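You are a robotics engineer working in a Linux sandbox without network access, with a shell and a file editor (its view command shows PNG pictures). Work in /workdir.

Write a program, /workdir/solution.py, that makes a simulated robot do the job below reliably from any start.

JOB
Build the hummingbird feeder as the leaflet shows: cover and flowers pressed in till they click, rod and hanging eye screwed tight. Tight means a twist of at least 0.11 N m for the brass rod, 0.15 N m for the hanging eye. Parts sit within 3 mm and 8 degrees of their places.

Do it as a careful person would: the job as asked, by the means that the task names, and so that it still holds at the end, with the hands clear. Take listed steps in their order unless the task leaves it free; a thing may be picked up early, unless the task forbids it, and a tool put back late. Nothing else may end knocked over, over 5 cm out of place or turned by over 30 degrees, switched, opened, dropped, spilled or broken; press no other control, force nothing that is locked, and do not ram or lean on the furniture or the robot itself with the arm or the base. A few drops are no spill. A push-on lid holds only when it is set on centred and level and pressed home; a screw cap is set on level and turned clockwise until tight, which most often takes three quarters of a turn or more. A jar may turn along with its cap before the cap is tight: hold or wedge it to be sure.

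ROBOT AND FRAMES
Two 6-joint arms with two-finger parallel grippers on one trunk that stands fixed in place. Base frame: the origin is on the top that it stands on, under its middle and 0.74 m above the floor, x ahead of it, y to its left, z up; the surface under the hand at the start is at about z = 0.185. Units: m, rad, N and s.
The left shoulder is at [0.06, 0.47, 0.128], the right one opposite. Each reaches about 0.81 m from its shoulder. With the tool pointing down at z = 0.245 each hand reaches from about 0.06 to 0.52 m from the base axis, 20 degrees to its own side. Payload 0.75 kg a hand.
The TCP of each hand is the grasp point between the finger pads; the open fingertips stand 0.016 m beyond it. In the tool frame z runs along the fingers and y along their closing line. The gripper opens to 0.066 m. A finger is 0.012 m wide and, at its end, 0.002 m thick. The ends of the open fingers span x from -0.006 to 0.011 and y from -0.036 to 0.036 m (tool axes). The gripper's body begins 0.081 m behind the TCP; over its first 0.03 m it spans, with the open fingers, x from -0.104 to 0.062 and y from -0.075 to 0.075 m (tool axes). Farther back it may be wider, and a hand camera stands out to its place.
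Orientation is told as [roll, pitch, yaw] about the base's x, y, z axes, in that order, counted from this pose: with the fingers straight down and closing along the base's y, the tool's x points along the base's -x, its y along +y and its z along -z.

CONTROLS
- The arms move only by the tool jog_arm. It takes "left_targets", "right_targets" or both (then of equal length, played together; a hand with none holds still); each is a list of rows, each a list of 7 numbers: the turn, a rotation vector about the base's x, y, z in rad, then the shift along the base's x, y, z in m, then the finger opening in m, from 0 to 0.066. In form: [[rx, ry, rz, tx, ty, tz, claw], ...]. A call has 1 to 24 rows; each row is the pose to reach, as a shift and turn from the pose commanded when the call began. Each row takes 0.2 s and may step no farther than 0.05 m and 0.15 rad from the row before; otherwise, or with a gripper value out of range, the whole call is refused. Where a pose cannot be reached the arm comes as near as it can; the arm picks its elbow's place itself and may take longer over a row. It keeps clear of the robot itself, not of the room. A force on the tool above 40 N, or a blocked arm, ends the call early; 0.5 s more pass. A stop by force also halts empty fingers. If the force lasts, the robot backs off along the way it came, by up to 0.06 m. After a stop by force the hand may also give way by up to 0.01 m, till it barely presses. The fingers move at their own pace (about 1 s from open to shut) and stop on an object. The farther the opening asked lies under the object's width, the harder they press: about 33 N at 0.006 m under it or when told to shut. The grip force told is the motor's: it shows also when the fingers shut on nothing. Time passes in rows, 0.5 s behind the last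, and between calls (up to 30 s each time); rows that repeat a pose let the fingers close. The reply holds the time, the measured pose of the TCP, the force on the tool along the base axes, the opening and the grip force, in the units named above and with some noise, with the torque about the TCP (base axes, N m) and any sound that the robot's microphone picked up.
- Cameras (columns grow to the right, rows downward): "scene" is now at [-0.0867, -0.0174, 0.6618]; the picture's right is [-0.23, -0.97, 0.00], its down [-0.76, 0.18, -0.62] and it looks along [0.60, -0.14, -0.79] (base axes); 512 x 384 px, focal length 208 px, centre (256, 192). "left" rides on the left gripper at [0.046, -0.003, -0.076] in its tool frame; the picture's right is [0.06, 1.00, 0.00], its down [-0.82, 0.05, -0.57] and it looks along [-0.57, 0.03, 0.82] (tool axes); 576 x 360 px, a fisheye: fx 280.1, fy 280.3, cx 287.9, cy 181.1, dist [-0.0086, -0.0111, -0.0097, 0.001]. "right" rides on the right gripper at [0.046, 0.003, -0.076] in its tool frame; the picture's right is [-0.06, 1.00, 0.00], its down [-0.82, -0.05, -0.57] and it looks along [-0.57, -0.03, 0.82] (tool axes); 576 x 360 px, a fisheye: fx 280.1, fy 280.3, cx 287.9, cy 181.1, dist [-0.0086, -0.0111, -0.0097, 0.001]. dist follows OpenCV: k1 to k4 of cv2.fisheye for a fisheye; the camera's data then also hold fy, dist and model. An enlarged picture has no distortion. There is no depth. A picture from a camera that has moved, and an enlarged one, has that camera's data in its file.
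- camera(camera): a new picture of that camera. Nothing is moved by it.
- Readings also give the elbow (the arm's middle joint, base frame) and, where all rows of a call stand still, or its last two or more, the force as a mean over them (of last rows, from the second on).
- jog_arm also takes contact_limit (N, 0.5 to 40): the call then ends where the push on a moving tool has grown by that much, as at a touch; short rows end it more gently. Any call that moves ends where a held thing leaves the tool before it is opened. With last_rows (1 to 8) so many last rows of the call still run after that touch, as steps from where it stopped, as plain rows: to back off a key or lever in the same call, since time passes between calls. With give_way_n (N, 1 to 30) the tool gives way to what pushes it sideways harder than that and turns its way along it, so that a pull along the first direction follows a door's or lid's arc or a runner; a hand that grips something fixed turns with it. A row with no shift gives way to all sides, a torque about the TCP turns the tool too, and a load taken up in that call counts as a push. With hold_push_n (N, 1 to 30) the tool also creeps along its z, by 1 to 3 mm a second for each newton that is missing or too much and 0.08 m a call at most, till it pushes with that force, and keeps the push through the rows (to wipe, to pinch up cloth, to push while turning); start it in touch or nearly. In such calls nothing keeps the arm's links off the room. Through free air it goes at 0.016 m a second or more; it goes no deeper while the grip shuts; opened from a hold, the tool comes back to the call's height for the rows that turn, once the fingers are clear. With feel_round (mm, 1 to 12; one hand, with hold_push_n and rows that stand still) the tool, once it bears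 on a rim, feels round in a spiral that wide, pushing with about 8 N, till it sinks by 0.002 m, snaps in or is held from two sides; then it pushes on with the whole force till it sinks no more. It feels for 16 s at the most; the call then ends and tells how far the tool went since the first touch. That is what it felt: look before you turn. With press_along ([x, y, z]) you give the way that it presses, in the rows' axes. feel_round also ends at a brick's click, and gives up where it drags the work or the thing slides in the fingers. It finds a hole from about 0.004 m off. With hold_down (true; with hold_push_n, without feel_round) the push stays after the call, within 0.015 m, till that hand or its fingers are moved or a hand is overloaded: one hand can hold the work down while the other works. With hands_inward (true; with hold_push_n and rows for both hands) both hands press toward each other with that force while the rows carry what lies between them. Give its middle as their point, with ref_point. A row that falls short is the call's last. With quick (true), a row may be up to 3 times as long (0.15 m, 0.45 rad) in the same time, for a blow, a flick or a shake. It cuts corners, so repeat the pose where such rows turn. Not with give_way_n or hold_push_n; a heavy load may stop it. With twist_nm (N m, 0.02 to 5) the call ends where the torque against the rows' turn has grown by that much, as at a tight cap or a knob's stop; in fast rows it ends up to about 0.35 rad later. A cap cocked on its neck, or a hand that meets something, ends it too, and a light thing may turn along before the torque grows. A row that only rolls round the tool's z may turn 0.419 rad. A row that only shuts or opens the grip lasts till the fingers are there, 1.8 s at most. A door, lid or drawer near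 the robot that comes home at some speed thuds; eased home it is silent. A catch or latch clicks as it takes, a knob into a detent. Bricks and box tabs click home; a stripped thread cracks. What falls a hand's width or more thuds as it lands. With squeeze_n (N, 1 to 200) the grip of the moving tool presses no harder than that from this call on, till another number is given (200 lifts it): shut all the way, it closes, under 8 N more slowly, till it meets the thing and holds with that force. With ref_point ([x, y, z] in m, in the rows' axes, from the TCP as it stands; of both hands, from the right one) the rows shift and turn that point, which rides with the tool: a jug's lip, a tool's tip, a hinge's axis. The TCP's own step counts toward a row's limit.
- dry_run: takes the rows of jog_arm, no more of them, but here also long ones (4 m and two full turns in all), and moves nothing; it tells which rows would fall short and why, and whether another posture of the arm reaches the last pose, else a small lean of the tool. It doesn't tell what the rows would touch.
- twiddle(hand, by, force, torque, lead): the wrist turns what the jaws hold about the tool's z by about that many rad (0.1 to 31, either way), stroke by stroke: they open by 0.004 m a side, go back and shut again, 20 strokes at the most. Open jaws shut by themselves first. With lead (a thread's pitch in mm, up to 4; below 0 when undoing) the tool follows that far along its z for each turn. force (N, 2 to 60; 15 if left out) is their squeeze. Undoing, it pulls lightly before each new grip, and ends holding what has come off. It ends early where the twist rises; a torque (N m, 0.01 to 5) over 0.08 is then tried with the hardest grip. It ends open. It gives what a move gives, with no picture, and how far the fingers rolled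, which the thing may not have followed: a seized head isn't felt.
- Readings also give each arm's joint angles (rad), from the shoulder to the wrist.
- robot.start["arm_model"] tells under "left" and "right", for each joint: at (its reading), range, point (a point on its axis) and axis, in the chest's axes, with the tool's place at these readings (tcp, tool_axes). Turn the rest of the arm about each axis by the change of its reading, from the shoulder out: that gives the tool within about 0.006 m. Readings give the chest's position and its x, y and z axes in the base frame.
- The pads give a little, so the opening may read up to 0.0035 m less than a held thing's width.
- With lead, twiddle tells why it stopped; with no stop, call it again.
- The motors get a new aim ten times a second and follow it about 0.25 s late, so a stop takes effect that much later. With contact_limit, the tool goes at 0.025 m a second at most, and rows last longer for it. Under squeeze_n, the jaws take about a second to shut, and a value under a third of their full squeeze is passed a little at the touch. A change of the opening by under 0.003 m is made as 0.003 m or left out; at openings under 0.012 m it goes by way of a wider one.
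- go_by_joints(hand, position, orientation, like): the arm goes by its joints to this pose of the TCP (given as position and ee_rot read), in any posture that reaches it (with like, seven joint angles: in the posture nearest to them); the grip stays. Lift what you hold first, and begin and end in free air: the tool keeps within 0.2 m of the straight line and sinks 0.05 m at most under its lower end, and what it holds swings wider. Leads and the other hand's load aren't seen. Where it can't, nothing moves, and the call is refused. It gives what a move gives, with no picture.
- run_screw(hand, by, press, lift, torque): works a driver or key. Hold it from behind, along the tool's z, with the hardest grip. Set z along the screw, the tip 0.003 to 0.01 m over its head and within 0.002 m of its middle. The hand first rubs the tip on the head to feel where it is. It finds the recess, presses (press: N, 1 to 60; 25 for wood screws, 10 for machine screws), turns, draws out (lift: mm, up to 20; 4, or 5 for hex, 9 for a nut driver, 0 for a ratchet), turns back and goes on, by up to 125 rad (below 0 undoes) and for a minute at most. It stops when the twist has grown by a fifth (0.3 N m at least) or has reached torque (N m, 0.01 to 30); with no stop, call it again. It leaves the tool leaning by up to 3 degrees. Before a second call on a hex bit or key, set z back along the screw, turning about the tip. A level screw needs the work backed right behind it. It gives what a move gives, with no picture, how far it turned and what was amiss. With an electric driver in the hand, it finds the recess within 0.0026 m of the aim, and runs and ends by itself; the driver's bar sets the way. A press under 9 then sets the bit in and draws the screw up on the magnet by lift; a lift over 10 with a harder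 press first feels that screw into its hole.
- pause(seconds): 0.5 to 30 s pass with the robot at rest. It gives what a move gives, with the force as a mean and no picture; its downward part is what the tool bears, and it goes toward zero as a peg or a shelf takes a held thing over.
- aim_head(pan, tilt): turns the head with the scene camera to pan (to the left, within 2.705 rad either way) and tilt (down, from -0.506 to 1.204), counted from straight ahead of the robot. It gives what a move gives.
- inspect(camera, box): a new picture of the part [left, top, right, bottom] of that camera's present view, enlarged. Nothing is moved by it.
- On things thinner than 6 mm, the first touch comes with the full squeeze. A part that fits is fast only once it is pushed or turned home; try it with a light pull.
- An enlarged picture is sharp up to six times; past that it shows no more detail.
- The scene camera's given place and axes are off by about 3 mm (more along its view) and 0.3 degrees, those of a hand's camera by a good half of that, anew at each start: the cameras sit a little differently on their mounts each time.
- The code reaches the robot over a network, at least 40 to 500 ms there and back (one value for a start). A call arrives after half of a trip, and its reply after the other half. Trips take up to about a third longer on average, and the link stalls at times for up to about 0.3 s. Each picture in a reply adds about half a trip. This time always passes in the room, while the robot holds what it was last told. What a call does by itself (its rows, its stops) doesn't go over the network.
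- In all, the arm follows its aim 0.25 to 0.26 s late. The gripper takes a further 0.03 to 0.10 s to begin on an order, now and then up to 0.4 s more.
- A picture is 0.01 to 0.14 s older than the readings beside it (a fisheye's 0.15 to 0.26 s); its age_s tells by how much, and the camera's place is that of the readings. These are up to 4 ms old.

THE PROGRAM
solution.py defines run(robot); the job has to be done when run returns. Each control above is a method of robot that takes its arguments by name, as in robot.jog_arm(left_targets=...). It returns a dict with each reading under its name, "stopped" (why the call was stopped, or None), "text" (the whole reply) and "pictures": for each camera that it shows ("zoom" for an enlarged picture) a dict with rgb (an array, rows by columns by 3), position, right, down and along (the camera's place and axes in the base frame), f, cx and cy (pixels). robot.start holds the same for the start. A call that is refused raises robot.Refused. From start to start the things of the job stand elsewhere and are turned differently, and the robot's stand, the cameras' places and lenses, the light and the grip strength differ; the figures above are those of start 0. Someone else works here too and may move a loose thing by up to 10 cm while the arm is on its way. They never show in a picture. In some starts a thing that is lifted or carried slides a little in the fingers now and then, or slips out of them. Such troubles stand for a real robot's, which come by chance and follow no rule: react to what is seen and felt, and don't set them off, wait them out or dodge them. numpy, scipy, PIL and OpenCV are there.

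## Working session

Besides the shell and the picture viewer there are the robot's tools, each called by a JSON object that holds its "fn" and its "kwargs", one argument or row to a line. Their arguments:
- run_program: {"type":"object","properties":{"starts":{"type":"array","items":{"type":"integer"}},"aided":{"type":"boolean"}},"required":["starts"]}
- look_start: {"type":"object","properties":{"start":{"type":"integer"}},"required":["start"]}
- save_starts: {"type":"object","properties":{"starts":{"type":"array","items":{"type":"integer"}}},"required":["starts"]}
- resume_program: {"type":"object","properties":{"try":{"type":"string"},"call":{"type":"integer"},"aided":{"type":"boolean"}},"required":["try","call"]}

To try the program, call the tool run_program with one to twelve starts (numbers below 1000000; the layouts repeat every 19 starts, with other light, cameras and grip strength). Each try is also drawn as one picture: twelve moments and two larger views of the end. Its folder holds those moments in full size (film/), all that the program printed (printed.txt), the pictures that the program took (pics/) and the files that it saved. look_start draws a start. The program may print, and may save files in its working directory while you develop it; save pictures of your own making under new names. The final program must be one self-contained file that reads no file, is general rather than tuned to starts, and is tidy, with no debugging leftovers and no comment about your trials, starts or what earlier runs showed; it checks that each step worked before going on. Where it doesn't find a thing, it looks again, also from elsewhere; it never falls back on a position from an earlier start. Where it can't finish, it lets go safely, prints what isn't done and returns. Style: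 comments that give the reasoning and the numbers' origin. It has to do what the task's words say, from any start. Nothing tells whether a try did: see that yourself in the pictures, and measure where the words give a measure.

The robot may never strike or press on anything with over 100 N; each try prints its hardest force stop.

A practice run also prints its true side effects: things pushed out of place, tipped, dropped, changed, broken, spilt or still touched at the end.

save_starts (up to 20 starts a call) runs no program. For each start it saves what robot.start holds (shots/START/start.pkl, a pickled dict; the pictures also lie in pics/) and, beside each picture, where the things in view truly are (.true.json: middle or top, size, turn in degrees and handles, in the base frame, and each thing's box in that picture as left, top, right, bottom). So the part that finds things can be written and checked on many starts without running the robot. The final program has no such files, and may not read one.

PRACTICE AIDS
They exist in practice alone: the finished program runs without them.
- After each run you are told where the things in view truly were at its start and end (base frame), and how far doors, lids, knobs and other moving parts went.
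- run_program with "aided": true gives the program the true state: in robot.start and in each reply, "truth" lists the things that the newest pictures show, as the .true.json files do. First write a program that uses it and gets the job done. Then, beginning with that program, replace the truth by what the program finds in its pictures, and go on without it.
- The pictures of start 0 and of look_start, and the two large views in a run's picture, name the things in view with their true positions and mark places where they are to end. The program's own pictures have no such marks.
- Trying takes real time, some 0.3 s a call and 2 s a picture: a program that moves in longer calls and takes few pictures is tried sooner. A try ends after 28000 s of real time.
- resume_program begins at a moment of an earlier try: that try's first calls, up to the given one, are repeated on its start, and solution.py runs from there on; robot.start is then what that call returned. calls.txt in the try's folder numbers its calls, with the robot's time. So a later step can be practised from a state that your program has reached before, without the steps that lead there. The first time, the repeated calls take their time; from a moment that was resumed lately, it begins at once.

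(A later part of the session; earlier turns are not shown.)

```bash
cd /workdir && cat src/debug.py src/full.py build.py lg.py sh.py dev.py
```

```text
import pickle, os, sys, time, base64
np.set_printoptions(linewidth=200, suppress=True, precision=1)
NAMES = {'nectar basin': BASIN, 'perch ring': RING, 'ant moat cup': MOAT, 'feeder cover': COVER, 'flower port': FLOWER, 'brass rod': ROD, 'hanging eye': EYE}
HALF = {'nectar basin': 32.5, 'perch ring': 15, 'ant moat cup': 13, 'feeder cover': 15, 'flower port': 11.5, 'brass rod': 51.5, 'hanging eye': 24}
SHAPES = {s.name: s for s in NAMES.values()}
Shape.__reduce__ = lambda self: (shape_named, (self.name,))
def shape_named(name): return SHAPES[name]


class Spy:
    def __init__(self, robot):
        self.r, self.start, self.Refused, self.n, self.truth, self.log = robot, robot.start, robot.Refused, 0, [], []
    def __getattr__(self, name):
        def call(**k):
            self.n += 1
            r = getattr(self.r, name)(**k)
            if 'truth' in r: self.truth = r['truth']
            self.log.append((self.n, name, k, {a: b for a, b in r.items() if a not in ('pictures',)}))
            extra = [l for l in r['text'].split('\n') if not l.startswith(('t:', 'left_', 'right_', 'chest', 'head pan', 'left joints', 'right joints', 'taken'))]
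            extra = [l for l in extra if not l.startswith('stop')]
            if (extra and not r['pictures']) or r['stopped']: print(f'   [{self.n}] {name}', (r['stopped'] or '')[:80], extra or '')
            return r
        return call
    def tell(self, *names):
        for t in self.truth:
            if t['name'] in NAMES and (not names or NAMES[t['name']] in names):
                print('   true', t['name'], (np.array(t['centre']) * 1000 - [0, 0, HALF[t['name']]]), 'yaw', t.get('yaw'), 'tilt', t.get('tilt'))


SPY = None
def draw(sight, others=(), tag=''):
    pic = sight.picture; im = pic.rgb[..., ::-1].copy()
    p, u, n = pic.outline(sight.shape, sight.local, screens_in(pic, others)); ok = pic.holds(u); u, n = u[ok], n[ok]
    if len(u):
        for a, b in zip(u, pic.edge_offsets(u, n, 2)): cv2.circle(im, tuple((a * 16).astype(int)), 18, (0, 255, 0) if abs(b) < 1 else (255, 0, 0), -1, cv2.LINE_AA, 4)
    im = np.ascontiguousarray(im[::-1, ::-1] if pic.arm else im)
    cv2.putText(im, f'{SPY.n} {sight.match:.2f} {sight.shown:.2f}', (5, 25), 0, 0.8, (255, 255, 255), 2)
    cv2.imwrite(f'fit_{SPY.n:03d}_{sight.shape.name.split()[-1]}{tag}.jpg', im)

_locate = locate
def locate(shape, picture, guess, reach, doubt, *a, **k):
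    s = _locate(shape, picture, guess, reach, doubt, *a, **k)
    if SPY and sys._getframe(1).f_code.co_name != 'scan':
        draw(s, a[0] if a else ()); sh, v = difference(guess, s.pose)
        print(f' [{SPY.n}] {sys._getframe(1).f_code.co_name} {shape.name} by {picture.arm.side if picture.arm else "head"} m{s.match:.2f} s{s.shown:.2f} at', s.pose[:3, 3], 'moved', sh, np.degrees(v))
        SPY.log.append((SPY.n, 'sight', shape.name, dict(jpg=cv2.imencode('.png', picture.rgb)[1], focal=picture.focal, centre=picture.centre, given=picture.given, camera=picture.pose, guess=guess, pose=s.pose, reach=reach, doubt=doubt, side=picture.arm and picture.arm.side, screens=[(b.faces, m) for b, m in picture.screens], others=[(o.name, p) for o, p in (a[0] if a else ())], match=s.match)))
    return s


def flat(o, seen):
    """State without classes, for a later resume."""
    if isinstance(o, Shape): return ('shape', o.name)
    if isinstance(o, Spy): return ('robot',)
    if isinstance(o, (Part, Arm, Bench)):
        if id(o) in seen: return ('ref', id(o))
        seen.add(id(o))
        return ('obj', id(o), type(o).__name__, {k: flat(v, seen) for k, v in vars(o).items()})
    if isinstance(o, (list, tuple)): return ('list', [flat(v, seen) for v in o])
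    if isinstance(o, dict) and any(isinstance(k, (Part, Shape)) for k in o): return ('dict', [(flat(k, seen), flat(v, seen)) for k, v in o.items()])
    return ('raw', o)
def unflat(f, made):
    if f[0] == 'shape': return SHAPES[f[1]]
    if f[0] == 'robot': return SPY
    if f[0] == 'ref': return made[f[1]]
    if f[0] == 'obj':
        o = made[f[1]] = object.__new__(globals()[f[2]])
        if f[2] == 'Part': o.base = None
        for k, v in f[3].items(): setattr(o, k, unflat(v, made))
        if f[2] == 'Arm' and not hasattr(o, 'free_sag'): o.free_sag = o.sag
        if f[2] == 'Arm' and not hasattr(o, 'in_step'): o.in_step = True
        return o
    if f[0] == 'list': return [unflat(v, made) for v in f[1]]
    if f[0] == 'dict': return {unflat(k, made): unflat(v, made) for k, v in f[1]}
    return f[1]
def small(start):
    return {'pictures': {k: {a: (np.zeros(np.shape(b), np.uint8) if a == 'rgb' else b) for a, b in v.items()} for k, v in start['pictures'].items()}}
def checkpoint(job, tag):
    import zlib
    head = job.head; job.head = small({'pictures': {'s': head}})['pictures']['s']
    open(f'state_{tag}.bin', 'wb').write(zlib.compress(pickle.dumps((SPY.n, small(SPY.start), flat(job, set())))))
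    job.head = head
    print(f'== {tag} at call {SPY.n}')
def restore(robot):
    import zlib
    global SPY
    SPY = Spy(robot)
    if not STATE: return None
    SPY.n, SPY.start, f = pickle.loads(zlib.decompress(base64.b64decode(STATE)))
    return unflat(f, {})
def run(robot):
    try:
        test(restore(robot))
    except SystemError as e:
        print(e)
    finally:
        pickle.dump(SPY.log, open('log.pkl', 'wb'))
def tr(shape):
    for t in SPY.truth:
        if NAMES.get(t['name']) is shape: return ' '.join('%.0f' % v for v in np.array(t['centre']) * 1000 - [0, 0, HALF[t['name']]]) + ' y%s t%s' % (t.get('yaw'), t.get('tilt'))
def state(a, tag='', *shapes):
    print('  ', SPY.n, tag, a.tool[:3, 3], np.degrees(a.tool[:2, 2]), 'F', a.force.round(), 'Tz', round(a.torque[2], 2), 'roll %.3f' % a.joints[5], 'w', round(a.width, 1), *('| %s' % tr(s) for s in shapes))

_steps = Job.steps
def steps(self):
    def wrap(i, name, step):
        def go():
            print('##', i, name, 'call', SPY.n, 't', max(a.reply['t'] for a in self.arms))
            step()
            self.done += 1; checkpoint(self, str(i)); self.done -= 1
        return name, go
    return [wrap(i, *s) for i, s in enumerate(_steps(self))]
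Job.steps = steps
def traced(cls, name):
    f = getattr(cls, name)
    def g(self, *a, **k):
        r = f(self, *a, **k)
        arm = self if cls is Arm else next(x for x in a if isinstance(x, Arm))
        sh = [arm.held.shape] if arm.held and arm.held.shape is not FLOWER else [ROD, EYE] if name == 'roll' else []
        if name not in ('roll', 'sink') or k: state(arm, name + ' ' + arm.side[0] + ' tilt%.0f' % np.degrees(np.arccos(-arm.tool[2, 2])), *sh, *([] if name == 'grasp' else [COVER if tr(COVER) and name == 'roll' else BASIN]))
        return r
    setattr(cls, name, g)
for c, n in ((Job, 'grasp'), (Job, 'bring'), (Job, 'lower'), (Arm, 'press'), (Arm, 'roll'), (Arm, 'sink')): traced(c, n)
def test(job):
    job = job or Job(SPY)
    job.attempt = 0
    job.work()
    job.finish()

_recover = Job.recover
def recover(self, lost):
    if STOP_AT_TROUBLE: raise SystemError('stop at trouble')
    print('!! recover', lost and lost.shape.name, 'call', SPY.n)
    _recover(self, lost)
Job.recover = recover
"""build.py [extra src names...] [state=path]"""
import sys,glob,base64
args=[a for a in sys.argv[1:] if '=' not in a and a!='stop'];st=[a[6:] for a in sys.argv[1:] if a.startswith('state=')]
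parts=sorted(glob.glob('src/[a-h]_*.py'))+['src/'+a+'.py' for a in args]
t=''.join(open(p).read() for p in parts)
if 'debug' in args: t+='\nSTATE=%r\n'%(base64.b64encode(open(st[0],'rb').read()) if st else None)
if 'debug' in args: t+='STOP_AT_TROUBLE=%r\n'%('stop' in sys.argv)
open('solution.py','w').write(t);compile(t,'solution.py','exec')
"""lg.py run first last side names"""
import pickle,numpy as np,sys,glob
from scipy.spatial.transform import Rotation as R
np.set_printoptions(linewidth=200,suppress=True,precision=1)
side=sys.argv[4]
for e in pickle.load(open(glob.glob(f'runs/{sys.argv[1]}*/log.pkl')[0],'rb')):
    if e[1]=='jog_arm' and int(sys.argv[2])<=e[0]<=int(sys.argv[3]):
        r=e[3];T=[t for t in r.get('truth',[]) if any(n in t['name'] for n in sys.argv[5:])]
        rows=e[2].get(side+'_targets')
        if not rows: continue
        print(e[0],len(rows),np.array(rows[-1][3:6])*1000,'->',np.array(r[side+'_position'])*1000,np.degrees(r[side+'_ee_rot']),'F',np.array(r[side+'_contact_force']).round(),'Tz',r[side+'_ft_torque'][2],'w%.1f'%(1000*r[side+'_gripper_width']),*['| %d %d %d y%s t%s'%(*np.array(t['centre'])*1000,t['yaw'],t.get('tilt')) for t in T],'STOP' if r['stopped'] else '')
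"""sh.py run pattern... : contact sheet of fit pictures"""
import sys,glob,cv2,numpy as np
run=glob.glob(f'runs/{sys.argv[1]}*')[0];size=int(sys.argv[2]);fs=[]
for p in sys.argv[3:] or ['']:
    fs+=sorted(glob.glob(f'{run}/fit_{p}*.jpg')) or sorted(glob.glob(f'{run}/pics/{p}*.png')) or sorted(glob.glob(f'{run}/film/{p}*'))
ims=[cv2.imread(f) for f in fs];ims=[cv2.copyMakeBorder(i,0,max(0,i.shape[1]-i.shape[0]),0,0,0) for i in ims];ims=[cv2.resize(i,(size,size),interpolation=cv2.INTER_AREA) for i in ims]
n=min(len(ims),1800//size);ims+=[0*ims[0]]*(-len(ims)%n)
cv2.imwrite('tmp/a.png',np.vstack([np.hstack(ims[i:i+n]) for i in range(0,len(ims),n)]))
import pickle,cv2,numpy as np,glob,time,solution as s
from solution import *
np.set_printoptions(linewidth=200,suppress=True,precision=2)
NAMES={'nectar basin':BASIN,'perch ring':RING,'ant moat cup':MOAT,'feeder cover':COVER,'flower port':FLOWER,'brass rod':ROD,'hanging eye':EYE}
HALF={'nectar basin':32.5,'perch ring':15,'ant moat cup':13,'feeder cover':15,'flower port':11.5,'brass rod':51.5,'hanging eye':24}
def true_pose(t):
    return pose(np.array(t['centre'])*1000-[0,0,HALF[t['name']]],turn(UP*t['yaw']*DEG))
def survey_logs():
    for p in sorted(glob.glob('runs/01[01]_start*/log.pkl')):
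        L=pickle.load(open(p,'rb'));T={}
        for o in L:
            for t in o['truth']:
                if t['name'] in NAMES:T[(t['name'],tuple(t['centre']))]=t
        yield int(p.split('start')[1].split('/')[0]),[Picture(o['pictures']['zoom'],None,[]) for o in L[1:]],list(T.values())
def draw(sights,size=480):
    pic=sights[0].picture;im=cv2.resize(pic.rgb[...,::-1],(size,size),interpolation=cv2.INTER_CUBIC);k=size/pic.rgb.shape[0]
    for si in sights:
        p,u,n=pic.outline(si.shape,si.local,pic.screens)
        ok=pic.holds(u);u,n=u[ok],n[ok]
        if not len(u): continue
        o=pic.edge_offsets(u,n,2)
        for a,b in zip(u,o): cv2.circle(im,tuple((((a+.5)*k-.5)*16).astype(int)),14,(0,255,0) if abs(b)<1 else (255,0,0),-1,cv2.LINE_AA,4)
    return np.ascontiguousarray(im[::-1,::-1] if pic.arm else im)
def sheet(ims,n,name='tmp/a.png'):
    ims=list(ims)+[0*ims[0]]*(-len(ims)%n)
    cv2.imwrite(name,np.vstack([np.hstack(ims[i:i+n]) for i in range(0,len(ims),n)]))
def pic_of(d):
    p=object.__new__(Picture);p.rgb=cv2.imdecode(d['jpg'],1);p.arm=None;p.focal=d['focal'];p.centre=d['centre'];p.given=d['camera'];p.fields={}
    p.smooth=cv2.GaussianBlur(p.rgb.astype(np.float32),(0,0),0.8);p.screens=[]
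    for f,m in d['screens']:
        b=object.__new__(Block);b.faces=f;p.screens.append((b,m))
    return p
SHAPES={x.name:x for x in NAMES.values()}
def sights(run):
    for f in sorted(glob.glob(f'runs/{run}*/log.pkl')):
        for e in pickle.load(open(f,'rb')):
            if e[1]=='sight': e[3]['run']=f.split('/')[1];yield e[0],SHAPES[e[2]],e[3]
def vote(S,rs,zs):
    V=np.zeros((len(zs),len(rs)));a=np.arange(48)*2*np.pi/48
    for si in S:
        p=si.picture;R,Z,A=np.meshgrid(rs,zs,a);X=np.stack([R*np.cos(A),R*np.sin(A),Z],-1).reshape(-1,3);T=np.stack([-np.sin(A),np.cos(A),0*A],-1).reshape(-1,3)
        u=p.pixels(carry(si.local,X));t=unit(p.pixels(carry(si.local,X+.05*T))-u);n=np.c_[-t[:,1],t[:,0]]
        g=lambda o:cv2.remap(p.smooth,(u+o*n).astype('f').reshape(-1,48*len(rs),2),None,cv2.INTER_LINEAR,borderMode=cv2.BORDER_REPLICATE).reshape(-1,3)
        m=np.linalg.norm(g(.5)-g(-.5),axis=1);V+=(m/(m+6)).reshape(len(zs),len(rs),48).mean(2)
    return V/len(S)
def peaks(V,rs,zs,n=8):
    V=V.astype('f');k=np.argwhere(V>=cv2.dilate(V,np.ones((5,5))));k=sorted(k,key=lambda i:-V[tuple(i)])[:n]
    return ' '.join('(r%.1f z%.1f %.2f)'%(rs[j],zs[i],V[i,j]) for i,j in k)
def plot(x,y,c,title,size=(350,330),ylim=None):
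    im=np.full((size[1],size[0],3),255,np.uint8);x=np.array(x);y=np.array(y)
    if not len(x): return im
    x0,x1=x.min()-1e-6,x.max()+1e-6;y0,y1=ylim or (y.min()-1e-6,y.max()+1e-6)
    X=lambda v:int(40+(v-x0)/(x1-x0)*(size[0]-50));Y=lambda v:int(size[1]-20-(v-y0)/(y1-y0)*(size[1]-45))
    for v in np.linspace(y0,y1,5): cv2.line(im,(40,Y(v)),(size[0],Y(v)),(220,)*3);cv2.putText(im,'%.3g'%v,(0,Y(v)),0,.4,(0,0,0))
    for v in np.linspace(x0,x1,4): cv2.putText(im,'%.3g'%v,(X(v)-20,size[1]-4),0,.4,(0,0,0))
    for a,b,k in zip(x,y,c): cv2.circle(im,(X(a),Y(b)),2,(0,0,255) if k else (255,0,0),-1)
    cv2.putText(im,title,(60,15),0,.5,(0,0,0));return im
```

```bash
cd /workdir && ls runs/034_start*/ | head -50; cat runs/034_start1/printed.txt | cut -c1-220 | tail -150
```

```text
runs/034_start1/:
calls.txt
film
film.png
fit_013_ring.jpg
fit_014_ring.jpg
fit_017_cover.jpg
fit_018_cover.jpg
fit_020_basin.jpg
fit_022_basin.jpg
fit_032_basin.jpg
fit_034_basin.jpg
fit_038_basin.jpg
fit_041_ring.jpg
fit_043_ring.jpg
fit_054_ring.jpg
fit_058_basin.jpg
fit_058_ring.jpg
fit_060_basin.jpg
fit_060_ring.jpg
fit_062_basin.jpg
fit_062_ring.jpg
fit_076_basin.jpg
fit_076_ring.jpg
fit_079_basin.jpg
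fit_090_basin.jpg
fit_091_basin.jpg
fit_092_ring.jpg
fit_094_cover.jpg
fit_096_cover.jpg
fit_107_cover.jpg
fit_110_cover.jpg
fit_111_ring.jpg
fit_131_flower.jpg
fit_133_flower.jpg
fit_139_flower.jpg
fit_143_cover.jpg
fit_143_flower.jpg
fit_155_flower.jpg
fit_157_flower.jpg
fit_168_flower.jpg
fit_171_cover.jpg
fit_171_flower.jpg
fit_187_flower.jpg
fit_189_flower.jpg
fit_195_flower.jpg
fit_198_cover.jpg
fit_198_flower.jpg
fit_216_cover.jpg
fit_227_cover.jpg
   121 lower l tilt2 [398.6  24.7  56. ] [-1.5  1.3] F [  8. -11.   7.] Tz 0.03 roll -0.289 w 32.4 | 400 28 29 y99.0 t0 | 400 28 0 y60.0 t0
   [126] jog_arm  ['heard: snap']
   126 press l tilt2 [398.7  25.2  54.4] [-1.3  1.2] F [ 13. -17.  23.] Tz -0.06 roll -0.288 w 32.4 | 400 28 28 y99.0 t0 | 400 28 -0 y61.0 t0
== 4 at call 129
## 5 press in a flower call 129 t 187.8
 [131] measure flower by left m0.90 s1.00 at [580.2 220.5   6.7] moved [-1.6 -7.2  0.2] [-0.1 -0.   0.8]
 [133] measure flower by left m0.92 s1.00 at [580.  220.1   6.1] moved [-0.2 -0.4 -0.6] [-0.1  0.  -0.1]
   137 grasp l tilt7 [578.7 220.3  36.3] [ 6.7 -0.3] F [-6.  3.  2.] Tz 0.03 roll -0.427 w 27.3
 [139] measure flower by left m0.90 s0.74 at [579.6 220.4  33.1] moved [ 0.1 -0.  -0.1] [-0.  -0.1  0.1]
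 [143] measure flower by left m0.89 s0.74 at [444.6  33.2  52.9] moved [-0.1 -0.   0. ] [-0.1  0.1 -0.1]
 [143] measure cover by left m0.86 s0.42 at [398.4  24.7  23.8] moved [ 0.4 -1.7  0.2] [-0.1 -0.   1.2]
   145 bring l tilt8 [445.   33.9  71.8] [ 6.5 -4.3] F [ 18. -21.   2.] Tz 0.0 roll -0.344 w 27.3 | 400 29 0 y61.0 t0
   146 lower l tilt7 [445.6  34.5  60.7] [ 6.1 -4. ] F [-8. 11.  5.] Tz 0.05 roll -0.347 w 27.3 | 401 28 0 y60.0 t0
   [150] jog_arm  ['heard: snap']
   150 press l tilt8 [445.5  34.2  59.5] [ 6.3 -4.5] F [-10.  11.  11.] Tz 0.02 roll -0.345 w 27.3 | 401 28 0 y60.0 t0
== 5 at call 153
## 6 press in a flower call 153 t 219.5
 [155] measure flower by left m0.88 s1.00 at [584.2 280.3   7.7] moved [-0.8 -7.4  0.7] [-0.1 -0.1  1.6]
 [157] measure flower by left m0.92 s1.00 at [584.4 279.9   6.6] moved [ 0.2 -0.5 -1.1] [-0.  -0.1 -0. ]
   166 grasp l tilt1 [585.3 279.6  36.3] [-0.8  0.6] F [-9.  4.  2.] Tz -0.01 roll -0.302 w 27.3
 [168] measure flower by left m0.82 s0.74 at [584.3 278.3  40.3] moved [-0.9 -0.7 -0.6] [0.7 0.3 0.1]
 [171] measure flower by left m0.84 s0.75 at [366.1  61.2  55.9] moved [-0.1  0.2  0.2] [ 0.2 -0.1 -0.1]
 [171] measure cover by left m0.88 s0.37 at [400.   24.1  24.1] moved [ 1.6 -0.6  0.3] [ 0.1 -0.1 -0.7]
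   176 bring l tilt1 [370.3  60.4  72.5] [-1.   0.7] F [-9. 12. -0.] Tz -0.01 roll -0.036 w 27.3 | 402 28 0 y60.0 t0
   178 lower l tilt1 [370.3  59.3  60.1] [-0.9 -0.1] F [ 4. -6. 11.] Tz 0.05 roll -0.026 w 27.3 | 402 26 0 y60.0 t0
   [182] jog_arm  ['heard: snap']
   182 press l tilt1 [370.4  59.8  59.3] [-1.  -0.1] F [-2.  3. 19.] Tz 0.06 roll -0.025 w 27.3 | 402 26 0 y60.0 t0
== 6 at call 185
## 7 press in a flower call 185 t 260.5
 [187] measure flower by left m0.88 s1.00 at [491.2 392.6   7.4] moved [ 2.6 -5.5 -0.2] [-0.1 -0.   0.1]
 [189] measure flower by left m0.89 s1.00 at [491.4 391.7   6.2] moved [ 0.2 -0.9 -1.2] [-0.  -0.2  0.2]
   193 grasp l tilt7 [489.5 391.5  34.2] [ 7.3 -0.7] F [1. 1. 6.] Tz 0.04 roll -0.072 w 27.3
 [195] measure flower by left m0.89 s0.73 at [488.4 391.4  32.2] moved [-0.1  0.4 -0.6] [ 2.6 -0.8 -0.2]
 [198] measure flower by left m0.82 s0.74 at [383.7 -21.6  55.4] moved [-0.2  0.4  0.4] [ 0.3  0.4 -0.1]
 [198] measure cover by left m0.91 s0.26 at [399.   22.   23.1] moved [-0.9 -2.1 -1. ] [-0.   0.1  0.8]
   203 bring l tilt6 [383.4 -22.1  69.1] [-0.7 -6.2] F [-2.  3. -2.] Tz -0.02 roll 0.243 w 27.3 | 401 26 0 y60.0 t0
   205 lower l tilt7 [383.8 -22.7  58.5] [-0.5 -6.5] F [ 15. -21.  11.] Tz -0.04 roll 0.244 w 27.3 | 402 24 0 y61.0 t0
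   [210] jog_arm  ['heard: snap']
   210 press l tilt7 [383.4 -22.1  57.6] [-0.7 -6.6] F [  7. -10.  17.] Tz 0.0 roll 0.250 w 27.3 | 402 24 0 y61.0 t0
== 7 at call 213
## 8 bring the feeder under a hand call 213 t 299.1
 [216] measure cover by right m0.34 s0.96 at [404.7  15.1  20.1] moved [ 5.7 -6.9 -3. ] [ 0.1 -0.  -5.2]
Trying to bring the feeder under a hand: the cover isn't where it should be.
!! recover cover call 216
## 8 bring the feeder under a hand call 225 t 321.3
 [227] measure cover by right m0.84 s0.93 at [406.8  18.6  31.3] moved [  9.2 -10.1   1.4] [-0.1  0.7 -2.8]
 [229] measure cover by right m0.78 s0.66 at [404.5  19.6  32.2] moved [-0.4  0.3  0.6] [-0.2  0.1 -0. ]
   236 grasp r tilt14 [403.6  16.8  65. ] [ 4.2 13.7] F [-0. -1.  5.] Tz 0.05 roll -0.292 w 32.1 | 403 25 28 y100.0 t0
 [238] measure cover by right m0.77 s0.32 at [404.7  14.5  52.1] moved [ 0.9 -0.5  0.5] [ 0.5 -0.   0.1]
 [240] measure cover by right m0.72 s0.32 at [ 417.7 -212.6   70.6] moved [-0.  -0.4  0.3] [-0.4 -0.1 -0.1]
 [244] measure cover by right m0.82 s0.64 at [ 418.5 -210.8   34.9] moved [ 0.9 -0.1 -3.1] [-0.1  0.3  0.1]
== 8 at call 244
## 9 set the rod on call 244 t 356.7
 [246] measure brass rod by right m0.89 s1.00 at [ 579.6 -223.7    8.9] moved [ 1.5 -5.5  5. ] [-0.1  0.2 -0. ]
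 [248] measure brass rod by right m0.89 s1.00 at [ 578.9 -224.3    8.8] moved [-0.7 -0.6 -0.1] [-0.2  0.3 -0. ]
   255 grasp r tilt6 [ 577.1 -224.8   36.6] [5.2 3.2] F [-10.  -4.   2.] Tz 0.0 roll -0.053 w 21.0 | 577 -222 6 y91.0 t0
 [257] measure brass rod by right m0.85 s0.73 at [ 577.8 -225.5   34.3] moved [ 0.2 -0.   0.5] [-0.1  0.4 -0. ]
 [261] measure brass rod by right m0.90 s0.65 at [ 419.9 -210.5   91.7] moved [ 0.  0. -0.] [-0.   0.1  0. ]
 [261] measure cover by right m0.82 s0.41 at [ 418.9 -211.    35.7] moved [ 0.3 -0.2  0.7] [-0.3  0.4 -0.1]
   268 bring r tilt6 [ 417.6 -211.6  103.3] [4.3 4. ] F [-15.  -9.  -4.] Tz -0.04 roll -0.051 w 21.0 | 418 -206 72 y101.0 t0 | 417 -205 6 y31.0 t0
   269 lower r tilt6 [ 417.5 -210.9   99.8] [4.3 4.3] F [-4. -2.  7.] Tz -0.03 roll -0.055 w 20.7 | 418 -205 70 y94.0 t0 | 418 -205 6 y31.0 t0
== 9 at call 271
## 10 screw the rod tight call 271 t 388.8
 [273] measure cover by right m0.66 s0.79 at [ 421.4 -206.8   36.5] moved [2.5 4.2 0.8] [-0.3  0.1 -0.1]
   280 roll r tilt1 [ 423.7 -201.3   99.3] [0.6 1. ] F [-2.  0. 15.] Tz 0.12 roll 2.539 w 20.4 | 421 -201 68 y153.0 t0 | 578 -281 5 y91.0 t0 | 421 -201 33 y70.0 t0
 [284] measure cover by right m0.69 s0.70 at [ 424.6 -202.2   36.7] moved [3.2 4.6 0.2] [-0.3  0.2  0.3]
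   296 roll r tilt1 [ 422.9 -202.9   99.8] [1.2 0.8] F [ 8.  8. 15.] Tz 0.13 roll 2.542 w 20.4 | 420 -202 68 y-149.0 t0 | 578 -281 5 y91.0 t0 | 420 -201 33 y70.0 t0
 [300] measure cover by right m0.69 s0.78 at [ 423.9 -203.    36.6] moved [-0.8 -0.8 -0.1] [-0.3  0.1 -0.2]
   310 roll r tilt1 [ 424.1 -201.4   95.6] [-1.  -0.3] F [-9. -6. 10.] Tz 0.05 roll 2.544 w 20.7 | 421 -199 66 y-91.0 t0 | 578 -281 5 y91.0 t0 | 421 -199 33 y70.0 t0
 [314] measure cover by right m0.67 s0.75 at [ 425.2 -200.5   36.6] moved [ 1.3  2.5 -0. ] [-0.2  0.1  0.1]
   323 roll r tilt1 [ 423.3 -201.1   98.3] [0.9 0.1] F [ 6.  5. 11.] Tz 0.07 roll 2.545 w 20.4 | 421 -200 66 y-32.0 t0 | 578 -281 5 y91.0 t0 | 421 -200 33 y70.0 t0
 [327] measure cover by right m0.69 s0.76 at [ 424.4 -201.    36.8] moved [-0.7 -0.5  0.2] [-0.3  0.1 -0.4]
   336 roll r tilt1 [ 422.5 -203.7   95.3] [1.  0.6] F [-1.  1.  8.] Tz 0.03 roll 2.545 w 20.4 | 420 -202 66 y27.0 t0 | 578 -281 5 y91.0 t0 | 420 -202 33 y69.0 t0
 [340] measure cover by right m0.67 s0.75 at [ 423.8 -203.5   36.5] moved [-0.7 -2.6 -0.2] [-0.2  0.  -0.4]
   347 roll r tilt0 [ 425.  -199.5   94.6] [-0.   0.3] F [-5. -2. 12.] Tz 0.04 roll 2.540 w 20.4 | 422 -198 64 y90.0 t0 | 578 -281 5 y90.0 t0 | 422 -198 33 y70.0 t0
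 [351] measure cover by right m0.65 s0.72 at [ 426.1 -200.4   36.8] moved [2.4 3.1 0.3] [-0.3  0.   0.3]
   359 roll r tilt1 [ 423.8 -202.9   94.8] [0.5 0. ] F [ 7.  6. 13.] Tz 0.06 roll 2.551 w 20.4 | 421 -200 64 y148.0 t0 | 578 -281 5 y91.0 t0 | 421 -200 33 y70.0 t0
 [363] measure cover by right m0.68 s0.77 at [ 425.2 -201.4   36.6] moved [-0.9 -1.1 -0.2] [-0.3  0.1 -0.2]
   [371] jog_arm stopped in row 11 (right hand): the torque grew by the amount asked; the command 
   371 roll r tilt1 [ 425.7 -204.2   93.7] [-0.2 -0.6] F [4. 4. 3.] Tz -0.17 roll -1.758 w 20.4 | 422 -199 64 y96.0 t0 | 578 -281 5 y91.0 t0 | 422 -199 33 y69.0 t0
   [374] jog_arm stopped in row 3 (right hand): the torque grew by the amount asked; the commande 
   374 roll r tilt1 [ 426.  -204.7   93.6] [-0.1 -0.8] F [4. 4. 2.] Tz -0.11 roll -1.691 w 20.4 | 422 -199 64 y94.0 t0 | 578 -281 5 y91.0 t0 | 422 -199 33 y70.0 t0
== 10 at call 377
## 11 put on the moat cup call 377 t 614.3
 [379] measure moat cup by right m0.94 s1.00 at [ 578.4 -152.1    9.1] moved [ 2.4 -6.   8.1] [-0.   0.2  0. ]
 [381] measure moat cup by right m0.95 s0.99 at [ 575.8 -152.7    9.2] moved [-2.6 -0.5  0.2] [-0.1  0.  -0. ]
   386 grasp r tilt15 [ 574.3 -154.3   36. ] [12.7  7.2] F [-16.  -8.   2.] Tz -0.03 roll 0.076 w 46.8 | 575 -151 5 y90.0 t0
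 [388] measure moat cup by right m0.95 s0.89 at [ 577.1 -155.5   35.2] moved [ 0.2 -1.3 -0.9] [-0.1  0.1  0. ]
 [391] measure moat cup by right m0.90 s0.89 at [ 425.2 -201.4  190.1] moved [-0. -0.  0.] [-0. -0. -0.]
 [391] measure cover by right m0.82 s0.71 at [ 422.9 -205.8   35.3] moved [-2.4 -4.3 -1.2] [-0.2  0.4 -0.1]
 [393] measure moat cup by right m0.93 s0.89 at [ 423.8 -206.2  185.2] moved [-0. -0.  0.] [-0. -0.  0.]
 [393] measure cover by right m0.82 s0.68 at [ 422.8 -206.    35.3] moved [-0.1 -0.2 -0. ] [-0.3  0.4  0. ]
   398 bring r tilt15 [ 420.1 -207.   199.7] [11.5  9.6] F [ 1.  1. -7.] Tz 0.0 roll -0.035 w 46.8 | 421 -200 171 y100.0 t1 | 422 -199 6 y31.0 t0
   403 lower r tilt16 [ 421.4 -205.5  161.7] [12.4 10.2] F [ 3.  2. 14.] Tz 0.02 roll -0.042 w 46.8 | 423 -199 134 y102.0 t3 | 423 -199 4 y31.0 t0
 [406] measure moat cup by right m0.96 s0.97 at [ 423.4 -205.5  135.2] moved [-0.9 -1.4  0.1] [0. 0. 0.]
 [406] measure cover by right m0.81 s0.48 at [ 423.3 -205.4   35.2] moved [ 0.5  0.5 -0.1] [-0.1  0.3 -0. ]
== 11 at call 406
## 12 set the eye on call 406 t 654.0
 [408] measure hanging eye by right m0.78 s1.00 at [ 578.8 -284.2   10.7] moved [ 0.7 -5.9  6.8] [0.  0.3 0.2]
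 [410] measure hanging eye by right m0.74 s1.00 at [ 582.7 -284.    11. ] moved [3.8 0.2 0.3] [ 0.6  0.1 -0.4]
   417 grasp r tilt1 [ 582.5 -284.4   33. ] [-0.5  0.1] F [-17.  -5.   0.] Tz -0.02 roll -1.209 w 21.0 | 579 -281 5 y90.0 t0
 [419] measure hanging eye by right m0.78 s0.80 at [ 586.5 -282.7   40.6] moved [ 0.3  0.8 -0.7] [ 1.4  0.4 -1. ]
 [421] measure hanging eye by right m0.69 s0.79 at [ 423.7 -206.8  190.7] moved [-0.6 -0.6  2. ] [-0.6 -0.   0.3]
 [421] measure cover by right m0.88 s0.83 at [ 424.3 -204.6   36.7] moved [1.1 0.8 1.5] [ 0.1 -0.1  0. ]
   428 bring r tilt2 [ 423.6 -203.4  196.8] [-1.7 -1.2] F [-15. -11.  -8.] Tz 0.02 roll 0.128 w 21.0 | 424 -198 169 y30.0 t2 | 423 -199 6 y31.0 t0
   434 sink r tilt0 [ 425.4 -200.8  192.2] [-0.2  0.3] F [13.  9.  9.] Tz 0.02 roll 0.135 w 20.7 | 428 -194 165 y27.0 t11 | 423 -199 6 y31.0 t0
   439 sink r tilt2 [ 426.6 -200.1  191.7] [1.2 1.3] F [16. 10. 12.] Tz 0.04 roll 0.138 w 20.7 | 429 -193 165 y27.0 t10 | 423 -199 4 y31.0 t0
   444 sink r tilt4 [ 429.3 -197.3  188.4] [2.5 2.6] F [8. 6. 5.] Tz -0.03 roll 0.142 w 20.7 | 436 -188 161 y23.0 t29 | 423 -199 6 y31.0 t0
   444 lower r tilt4 [ 429.3 -197.3  188.4] [2.5 2.6] F [8. 6. 5.] Tz -0.03 roll 0.142 w 20.7 | 436 -188 161 y23.0 t29 | 423 -199 6 y31.0 t0
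   [446] jog_arm  ['heard: thud']
== 12 at call 446
## 13 screw the eye tight call 446 t 719.9
 [448] measure cover by right m0.84 s0.82 at [ 423.9 -205.    36.8] moved [-0.4 -0.4  0. ] [-0.1  0.2  0. ]
Trying to screw the eye tight: the fingers didn't shut on the hanging eye.
!! recover hanging eye call 453
Traceback (most recent call last):
  File "solution.py", line 1512, in run
    test(restore(robot))
    ~~~~^^^^^^^^^^^^^^^^
  File "solution.py", line 1546, in test
    job.work()
    ~~~~~~~~^^
  File "solution.py", line 1104, in work
    self.recover(getattr(trouble, "lost", None))
    ~~~~~~~~~~~~^^^^^^^^^^^^^^^^^^^^^^^^^^^^^^^^
  File "solution.py", line 1553, in recover
    _recover(self, lost)
    ~~~~~~~~^^^^^^^^^^^^
  File "solution.py", line 1403, in recover
    self.search_by_hands()
    ~~~~~~~~~~~~~~~~~~~~^^
  File "solution.py", line 929, in search_by_hands
    self.search(views, fallen=True)
    ~~~~~~~~~~~^^^^^^^^^^^^^^^^^^^^
  File "solution.py", line 905, in search
    for sight in scan(shape, picture, middle, reach, guesses, others, len(alike) + 1)]
                 ~~~~^^^^^^^^^^^^^^^^^^^^^^^^^^^^^^^^^^^^^^^^^^^^^^^^^^^^^^^^^^^^^^^^
  File "solution.py", line 447, in scan
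    sights.append(locate(shape, picture, place, 4, picture.doubt(place, 5), others))
                  ~~~~~~^^^^^^^^^^^^^^^^^^^^^^^^^^^^^^^^^^^^^^^^^^^^^^^^^^^^^^^^^^^
  File "solution.py", line 1462, in locate
    s = _locate(shape, picture, guess, reach, doubt, *a, **k)
  File "solution.py", line 424, in locate
    starts = [hunt(shape, picture, spins(shape, place), 3, others, keep=1)[0][1] for place in starts]
              ~~~~~~~~~~~~~~~~~~~~~~~~~~~~~~~~~~~~~~~~~~~~~~~~~~~~~~~~~~~~^^^
IndexError: list index out of range
```

```bash
cd /workdir && python3 lg.py 034_start1 419 448 right "hanging eye" "brass rod" | cut -c1-230; python3 sh.py 034_start1 580 419 421 448
```

```text
420 14 [-171.    78.5  136.2] -> [ 419.6 -206.6  211. ] [ 3.   3.1 28.2] F [21. 14.  7.] Tz 0.07 w21.0 | 423 -199 115 y94.0 t0 | 423 -201 208 y30.0 t1 
422 4 [  4.    3.7 -30.7] -> [ 420.  -206.2  198.7] [ 2.8  3.3 27.7] F [ 1. -0.  5.] Tz 0.04 w21.0 | 423 -199 115 y94.0 t0 | 423 -200 195 y30.0 t1 
423 2 [ 0.1  2.4 -4.2] -> [ 419.8 -203.4  195.3] [ 3.1  3.4 27.7] F [4. 1. 7.] Tz 0.07 w21.0 | 423 -199 115 y94.0 t0 | 423 -198 192 y30.0 t1 
424 2 [ 1.4 -2.1  4.1] -> [ 419.1 -205.3  193.6] [ 2.5  4.7 28. ] F [-15. -11.  -7.] Tz -0.04 w21.0 | 423 -199 115 y94.0 t0 | 422 -200 190 y30.0 t3 
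425 2 [ 2.2 -0.6  3.1] -> [ 420.  -204.3  196. ] [ 2.8  4.4 27.6] F [-14.  -9.  -6.] Tz 0.08 w21.0 | 423 -199 115 y94.0 t0 | 423 -199 193 y30.0 t2 
426 2 [ 1.1 -1.3  0.6] -> [ 421.1 -205.5  196.3] [ 2.9  4.4 27.6] F [-6. -3. -2.] Tz -0.04 w21.0 | 423 -199 115 y94.0 t0 | 424 -200 193 y30.0 t2 
427 2 [-2.2  2.9  0.3] -> [ 421.1 -204.8  196.2] [ 2.6  4.2 28. ] F [-9. -7. -4.] Tz 0.02 w21.0 | 423 -199 115 y94.0 t0 | 424 -199 193 y30.0 t2 
428 2 [-1.2  0.8  0.4] -> [ 420.6 -203.9  196.5] [ 2.7  4.2 28. ] F [-15. -11.  -8.] Tz 0.02 w21.0 | 423 -199 115 y94.0 t0 | 424 -198 193 y30.0 t2 
429 4 [ -0.7  -0.5 -12.8] -> [ 421.6 -202.6  192.6] [ 2.8  3.7 27.5] F [14.  8. 20.] Tz 0.04 w21.0 | 423 -199 115 y94.0 t0 | 425 -197 190 y29.0 t4 
430 3 [ 0.   0.  -5.5] -> [ 422.3 -202.1  191.3] [ 2.9  2.7 27.5] F [13.  7. 20.] Tz 0.03 w20.7 | 423 -199 115 y94.0 t0 | 428 -195 189 y27.0 t12 
431 4 [ 1.7  0.2 19.1] -> [ 422.2 -202.2  191.4] [ 2.9  2.7 27.5] F [ 2. -0. -2.] Tz 0.06 w20.7 | 423 -199 115 y94.0 t0 | 428 -195 189 y27.0 t12 
432 2 [0.2 0.1 3.8] -> [ 421.6 -202.2  195.5] [ 2.9  2.8 27.5] F [-10.  -7. -10.] Tz 0.01 w20.7 | 423 -199 115 y94.0 t0 | 427 -195 193 y27.0 t12 
433 24 [-0.9  0.1 -9.9] -> [ 422.3 -201.3  191.8] [ 3.1  2.2 27.4] F [13.  9. 10.] Tz 0.03 w20.7 | 423 -199 115 y94.0 t0 | 428 -194 189 y27.0 t11 
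434 1 [0. 0. 0.] -> [ 422.4 -201.2  191.8] [ 3.2  2.2 27.4] F [13.  9.  9.] Tz 0.02 w20.7 | 423 -199 115 y94.0 t0 | 428 -194 189 y27.0 t11 
435 3 [ 0.1  0.1 -4.7] -> [ 422.4 -201.3  191.6] [ 3.2  1.6 27.3] F [17. 11. 15.] Tz 0.01 w20.7 | 423 -199 115 y94.0 t0 | 428 -194 189 y27.0 t10 
436 4 [1.1 0.8 9.2] -> [ 422.5 -201.2  191.9] [ 3.3  1.6 27.3] F [-9. -6. -8.] Tz 0.0 w20.7 | 423 -199 115 y94.0 t0 | 428 -194 189 y27.0 t10 
437 2 [0.4 0.2 4.4] -> [ 422.6 -201.   196.8] [ 3.3  1.4 27.3] F [-11. -10.  -9.] Tz 0.03 w20.7 | 423 -199 115 y94.0 t0 | 428 -194 194 y27.0 t10 
438 24 [-0.9  0.1 -9.9] -> [ 423.7 -200.5  191.1] [ 3.4  0.6 27.1] F [16. 10. 14.] Tz 0.02 w20.7 | 423 -199 115 y94.0 t0 | 429 -193 189 y27.0 t10 
439 1 [0. 0. 0.] -> [ 423.7 -200.5  191.1] [ 3.4  0.5 27.1] F [16. 10. 12.] Tz 0.04 w20.7 | 423 -199 115 y94.0 t0 | 429 -193 189 y27.0 t10 
440 3 [ 0.1  0.1 -4.2] -> [ 424.4 -200.1  190.2] [ 3.5 -0.1 27. ] F [18. 11. 15.] Tz 0.01 w20.7 | 423 -199 115 y94.0 t0 | 432 -192 188 y26.0 t17 
441 4 [2.3 0.7 6.3] -> [ 425.4 -199.3  190.4] [ 3.6 -0.4 26.9] F [10.  6.  7.] Tz 0.05 w20.7 | 423 -199 115 y94.0 t0 | 433 -191 188 y26.0 t17 
442 2 [1.4 1.  4.2] -> [ 425.2 -199.4  191.4] [ 3.6 -0.4 27. ] F [-11.  -8. -10.] Tz 0.0 w20.7 | 423 -199 115 y94.0 t0 | 433 -191 189 y26.0 t17 
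443 24 [-1.   0.1 -9.9] -> [ 426.6 -197.7  187.8] [ 3.8 -1.2 26.7] F [11.  6.  6.] Tz -0.04 w20.7 | 423 -199 115 y94.0 t0 | 436 -188 185 y23.0 t29 
444 1 [0. 0. 0.] -> [ 426.5 -197.8  187.8] [ 4.  -1.2 26.6] F [8. 6. 5.] Tz -0.03 w20.7 | 422 -199 115 y94.0 t0 | 436 -188 185 y23.0 t29 
445 2 [-0.1 -0.4 -6.4] -> [ 426.6 -197.7  187.3] [ 3.9 -1.3 26.6] F [14.  7. 14.] Tz 0.04 w20.7 | 422 -199 115 y94.0 t0 | 437 -188 184 y22.0 t32 
446 6 [ 2.2  1.9 10.7] -> [ 426.9 -196.8  186.4] [ 4.  -1.5 26.6] F [7. 5. 2.] Tz 0.03 w36.6 | 422 -199 115 y94.0 t0 | 554 -149 16 y-116.0 t90 
447 3 [-2.9 -7.9  0. ] -> [ 421.  -204.8  193.6] [ 2.8  1.9 25.5] F [-18. -11.  -9.] Tz 0.04 w45.6 | 422 -199 115 y94.0 t0 | 554 -149 16 y-116.0 t90 
```

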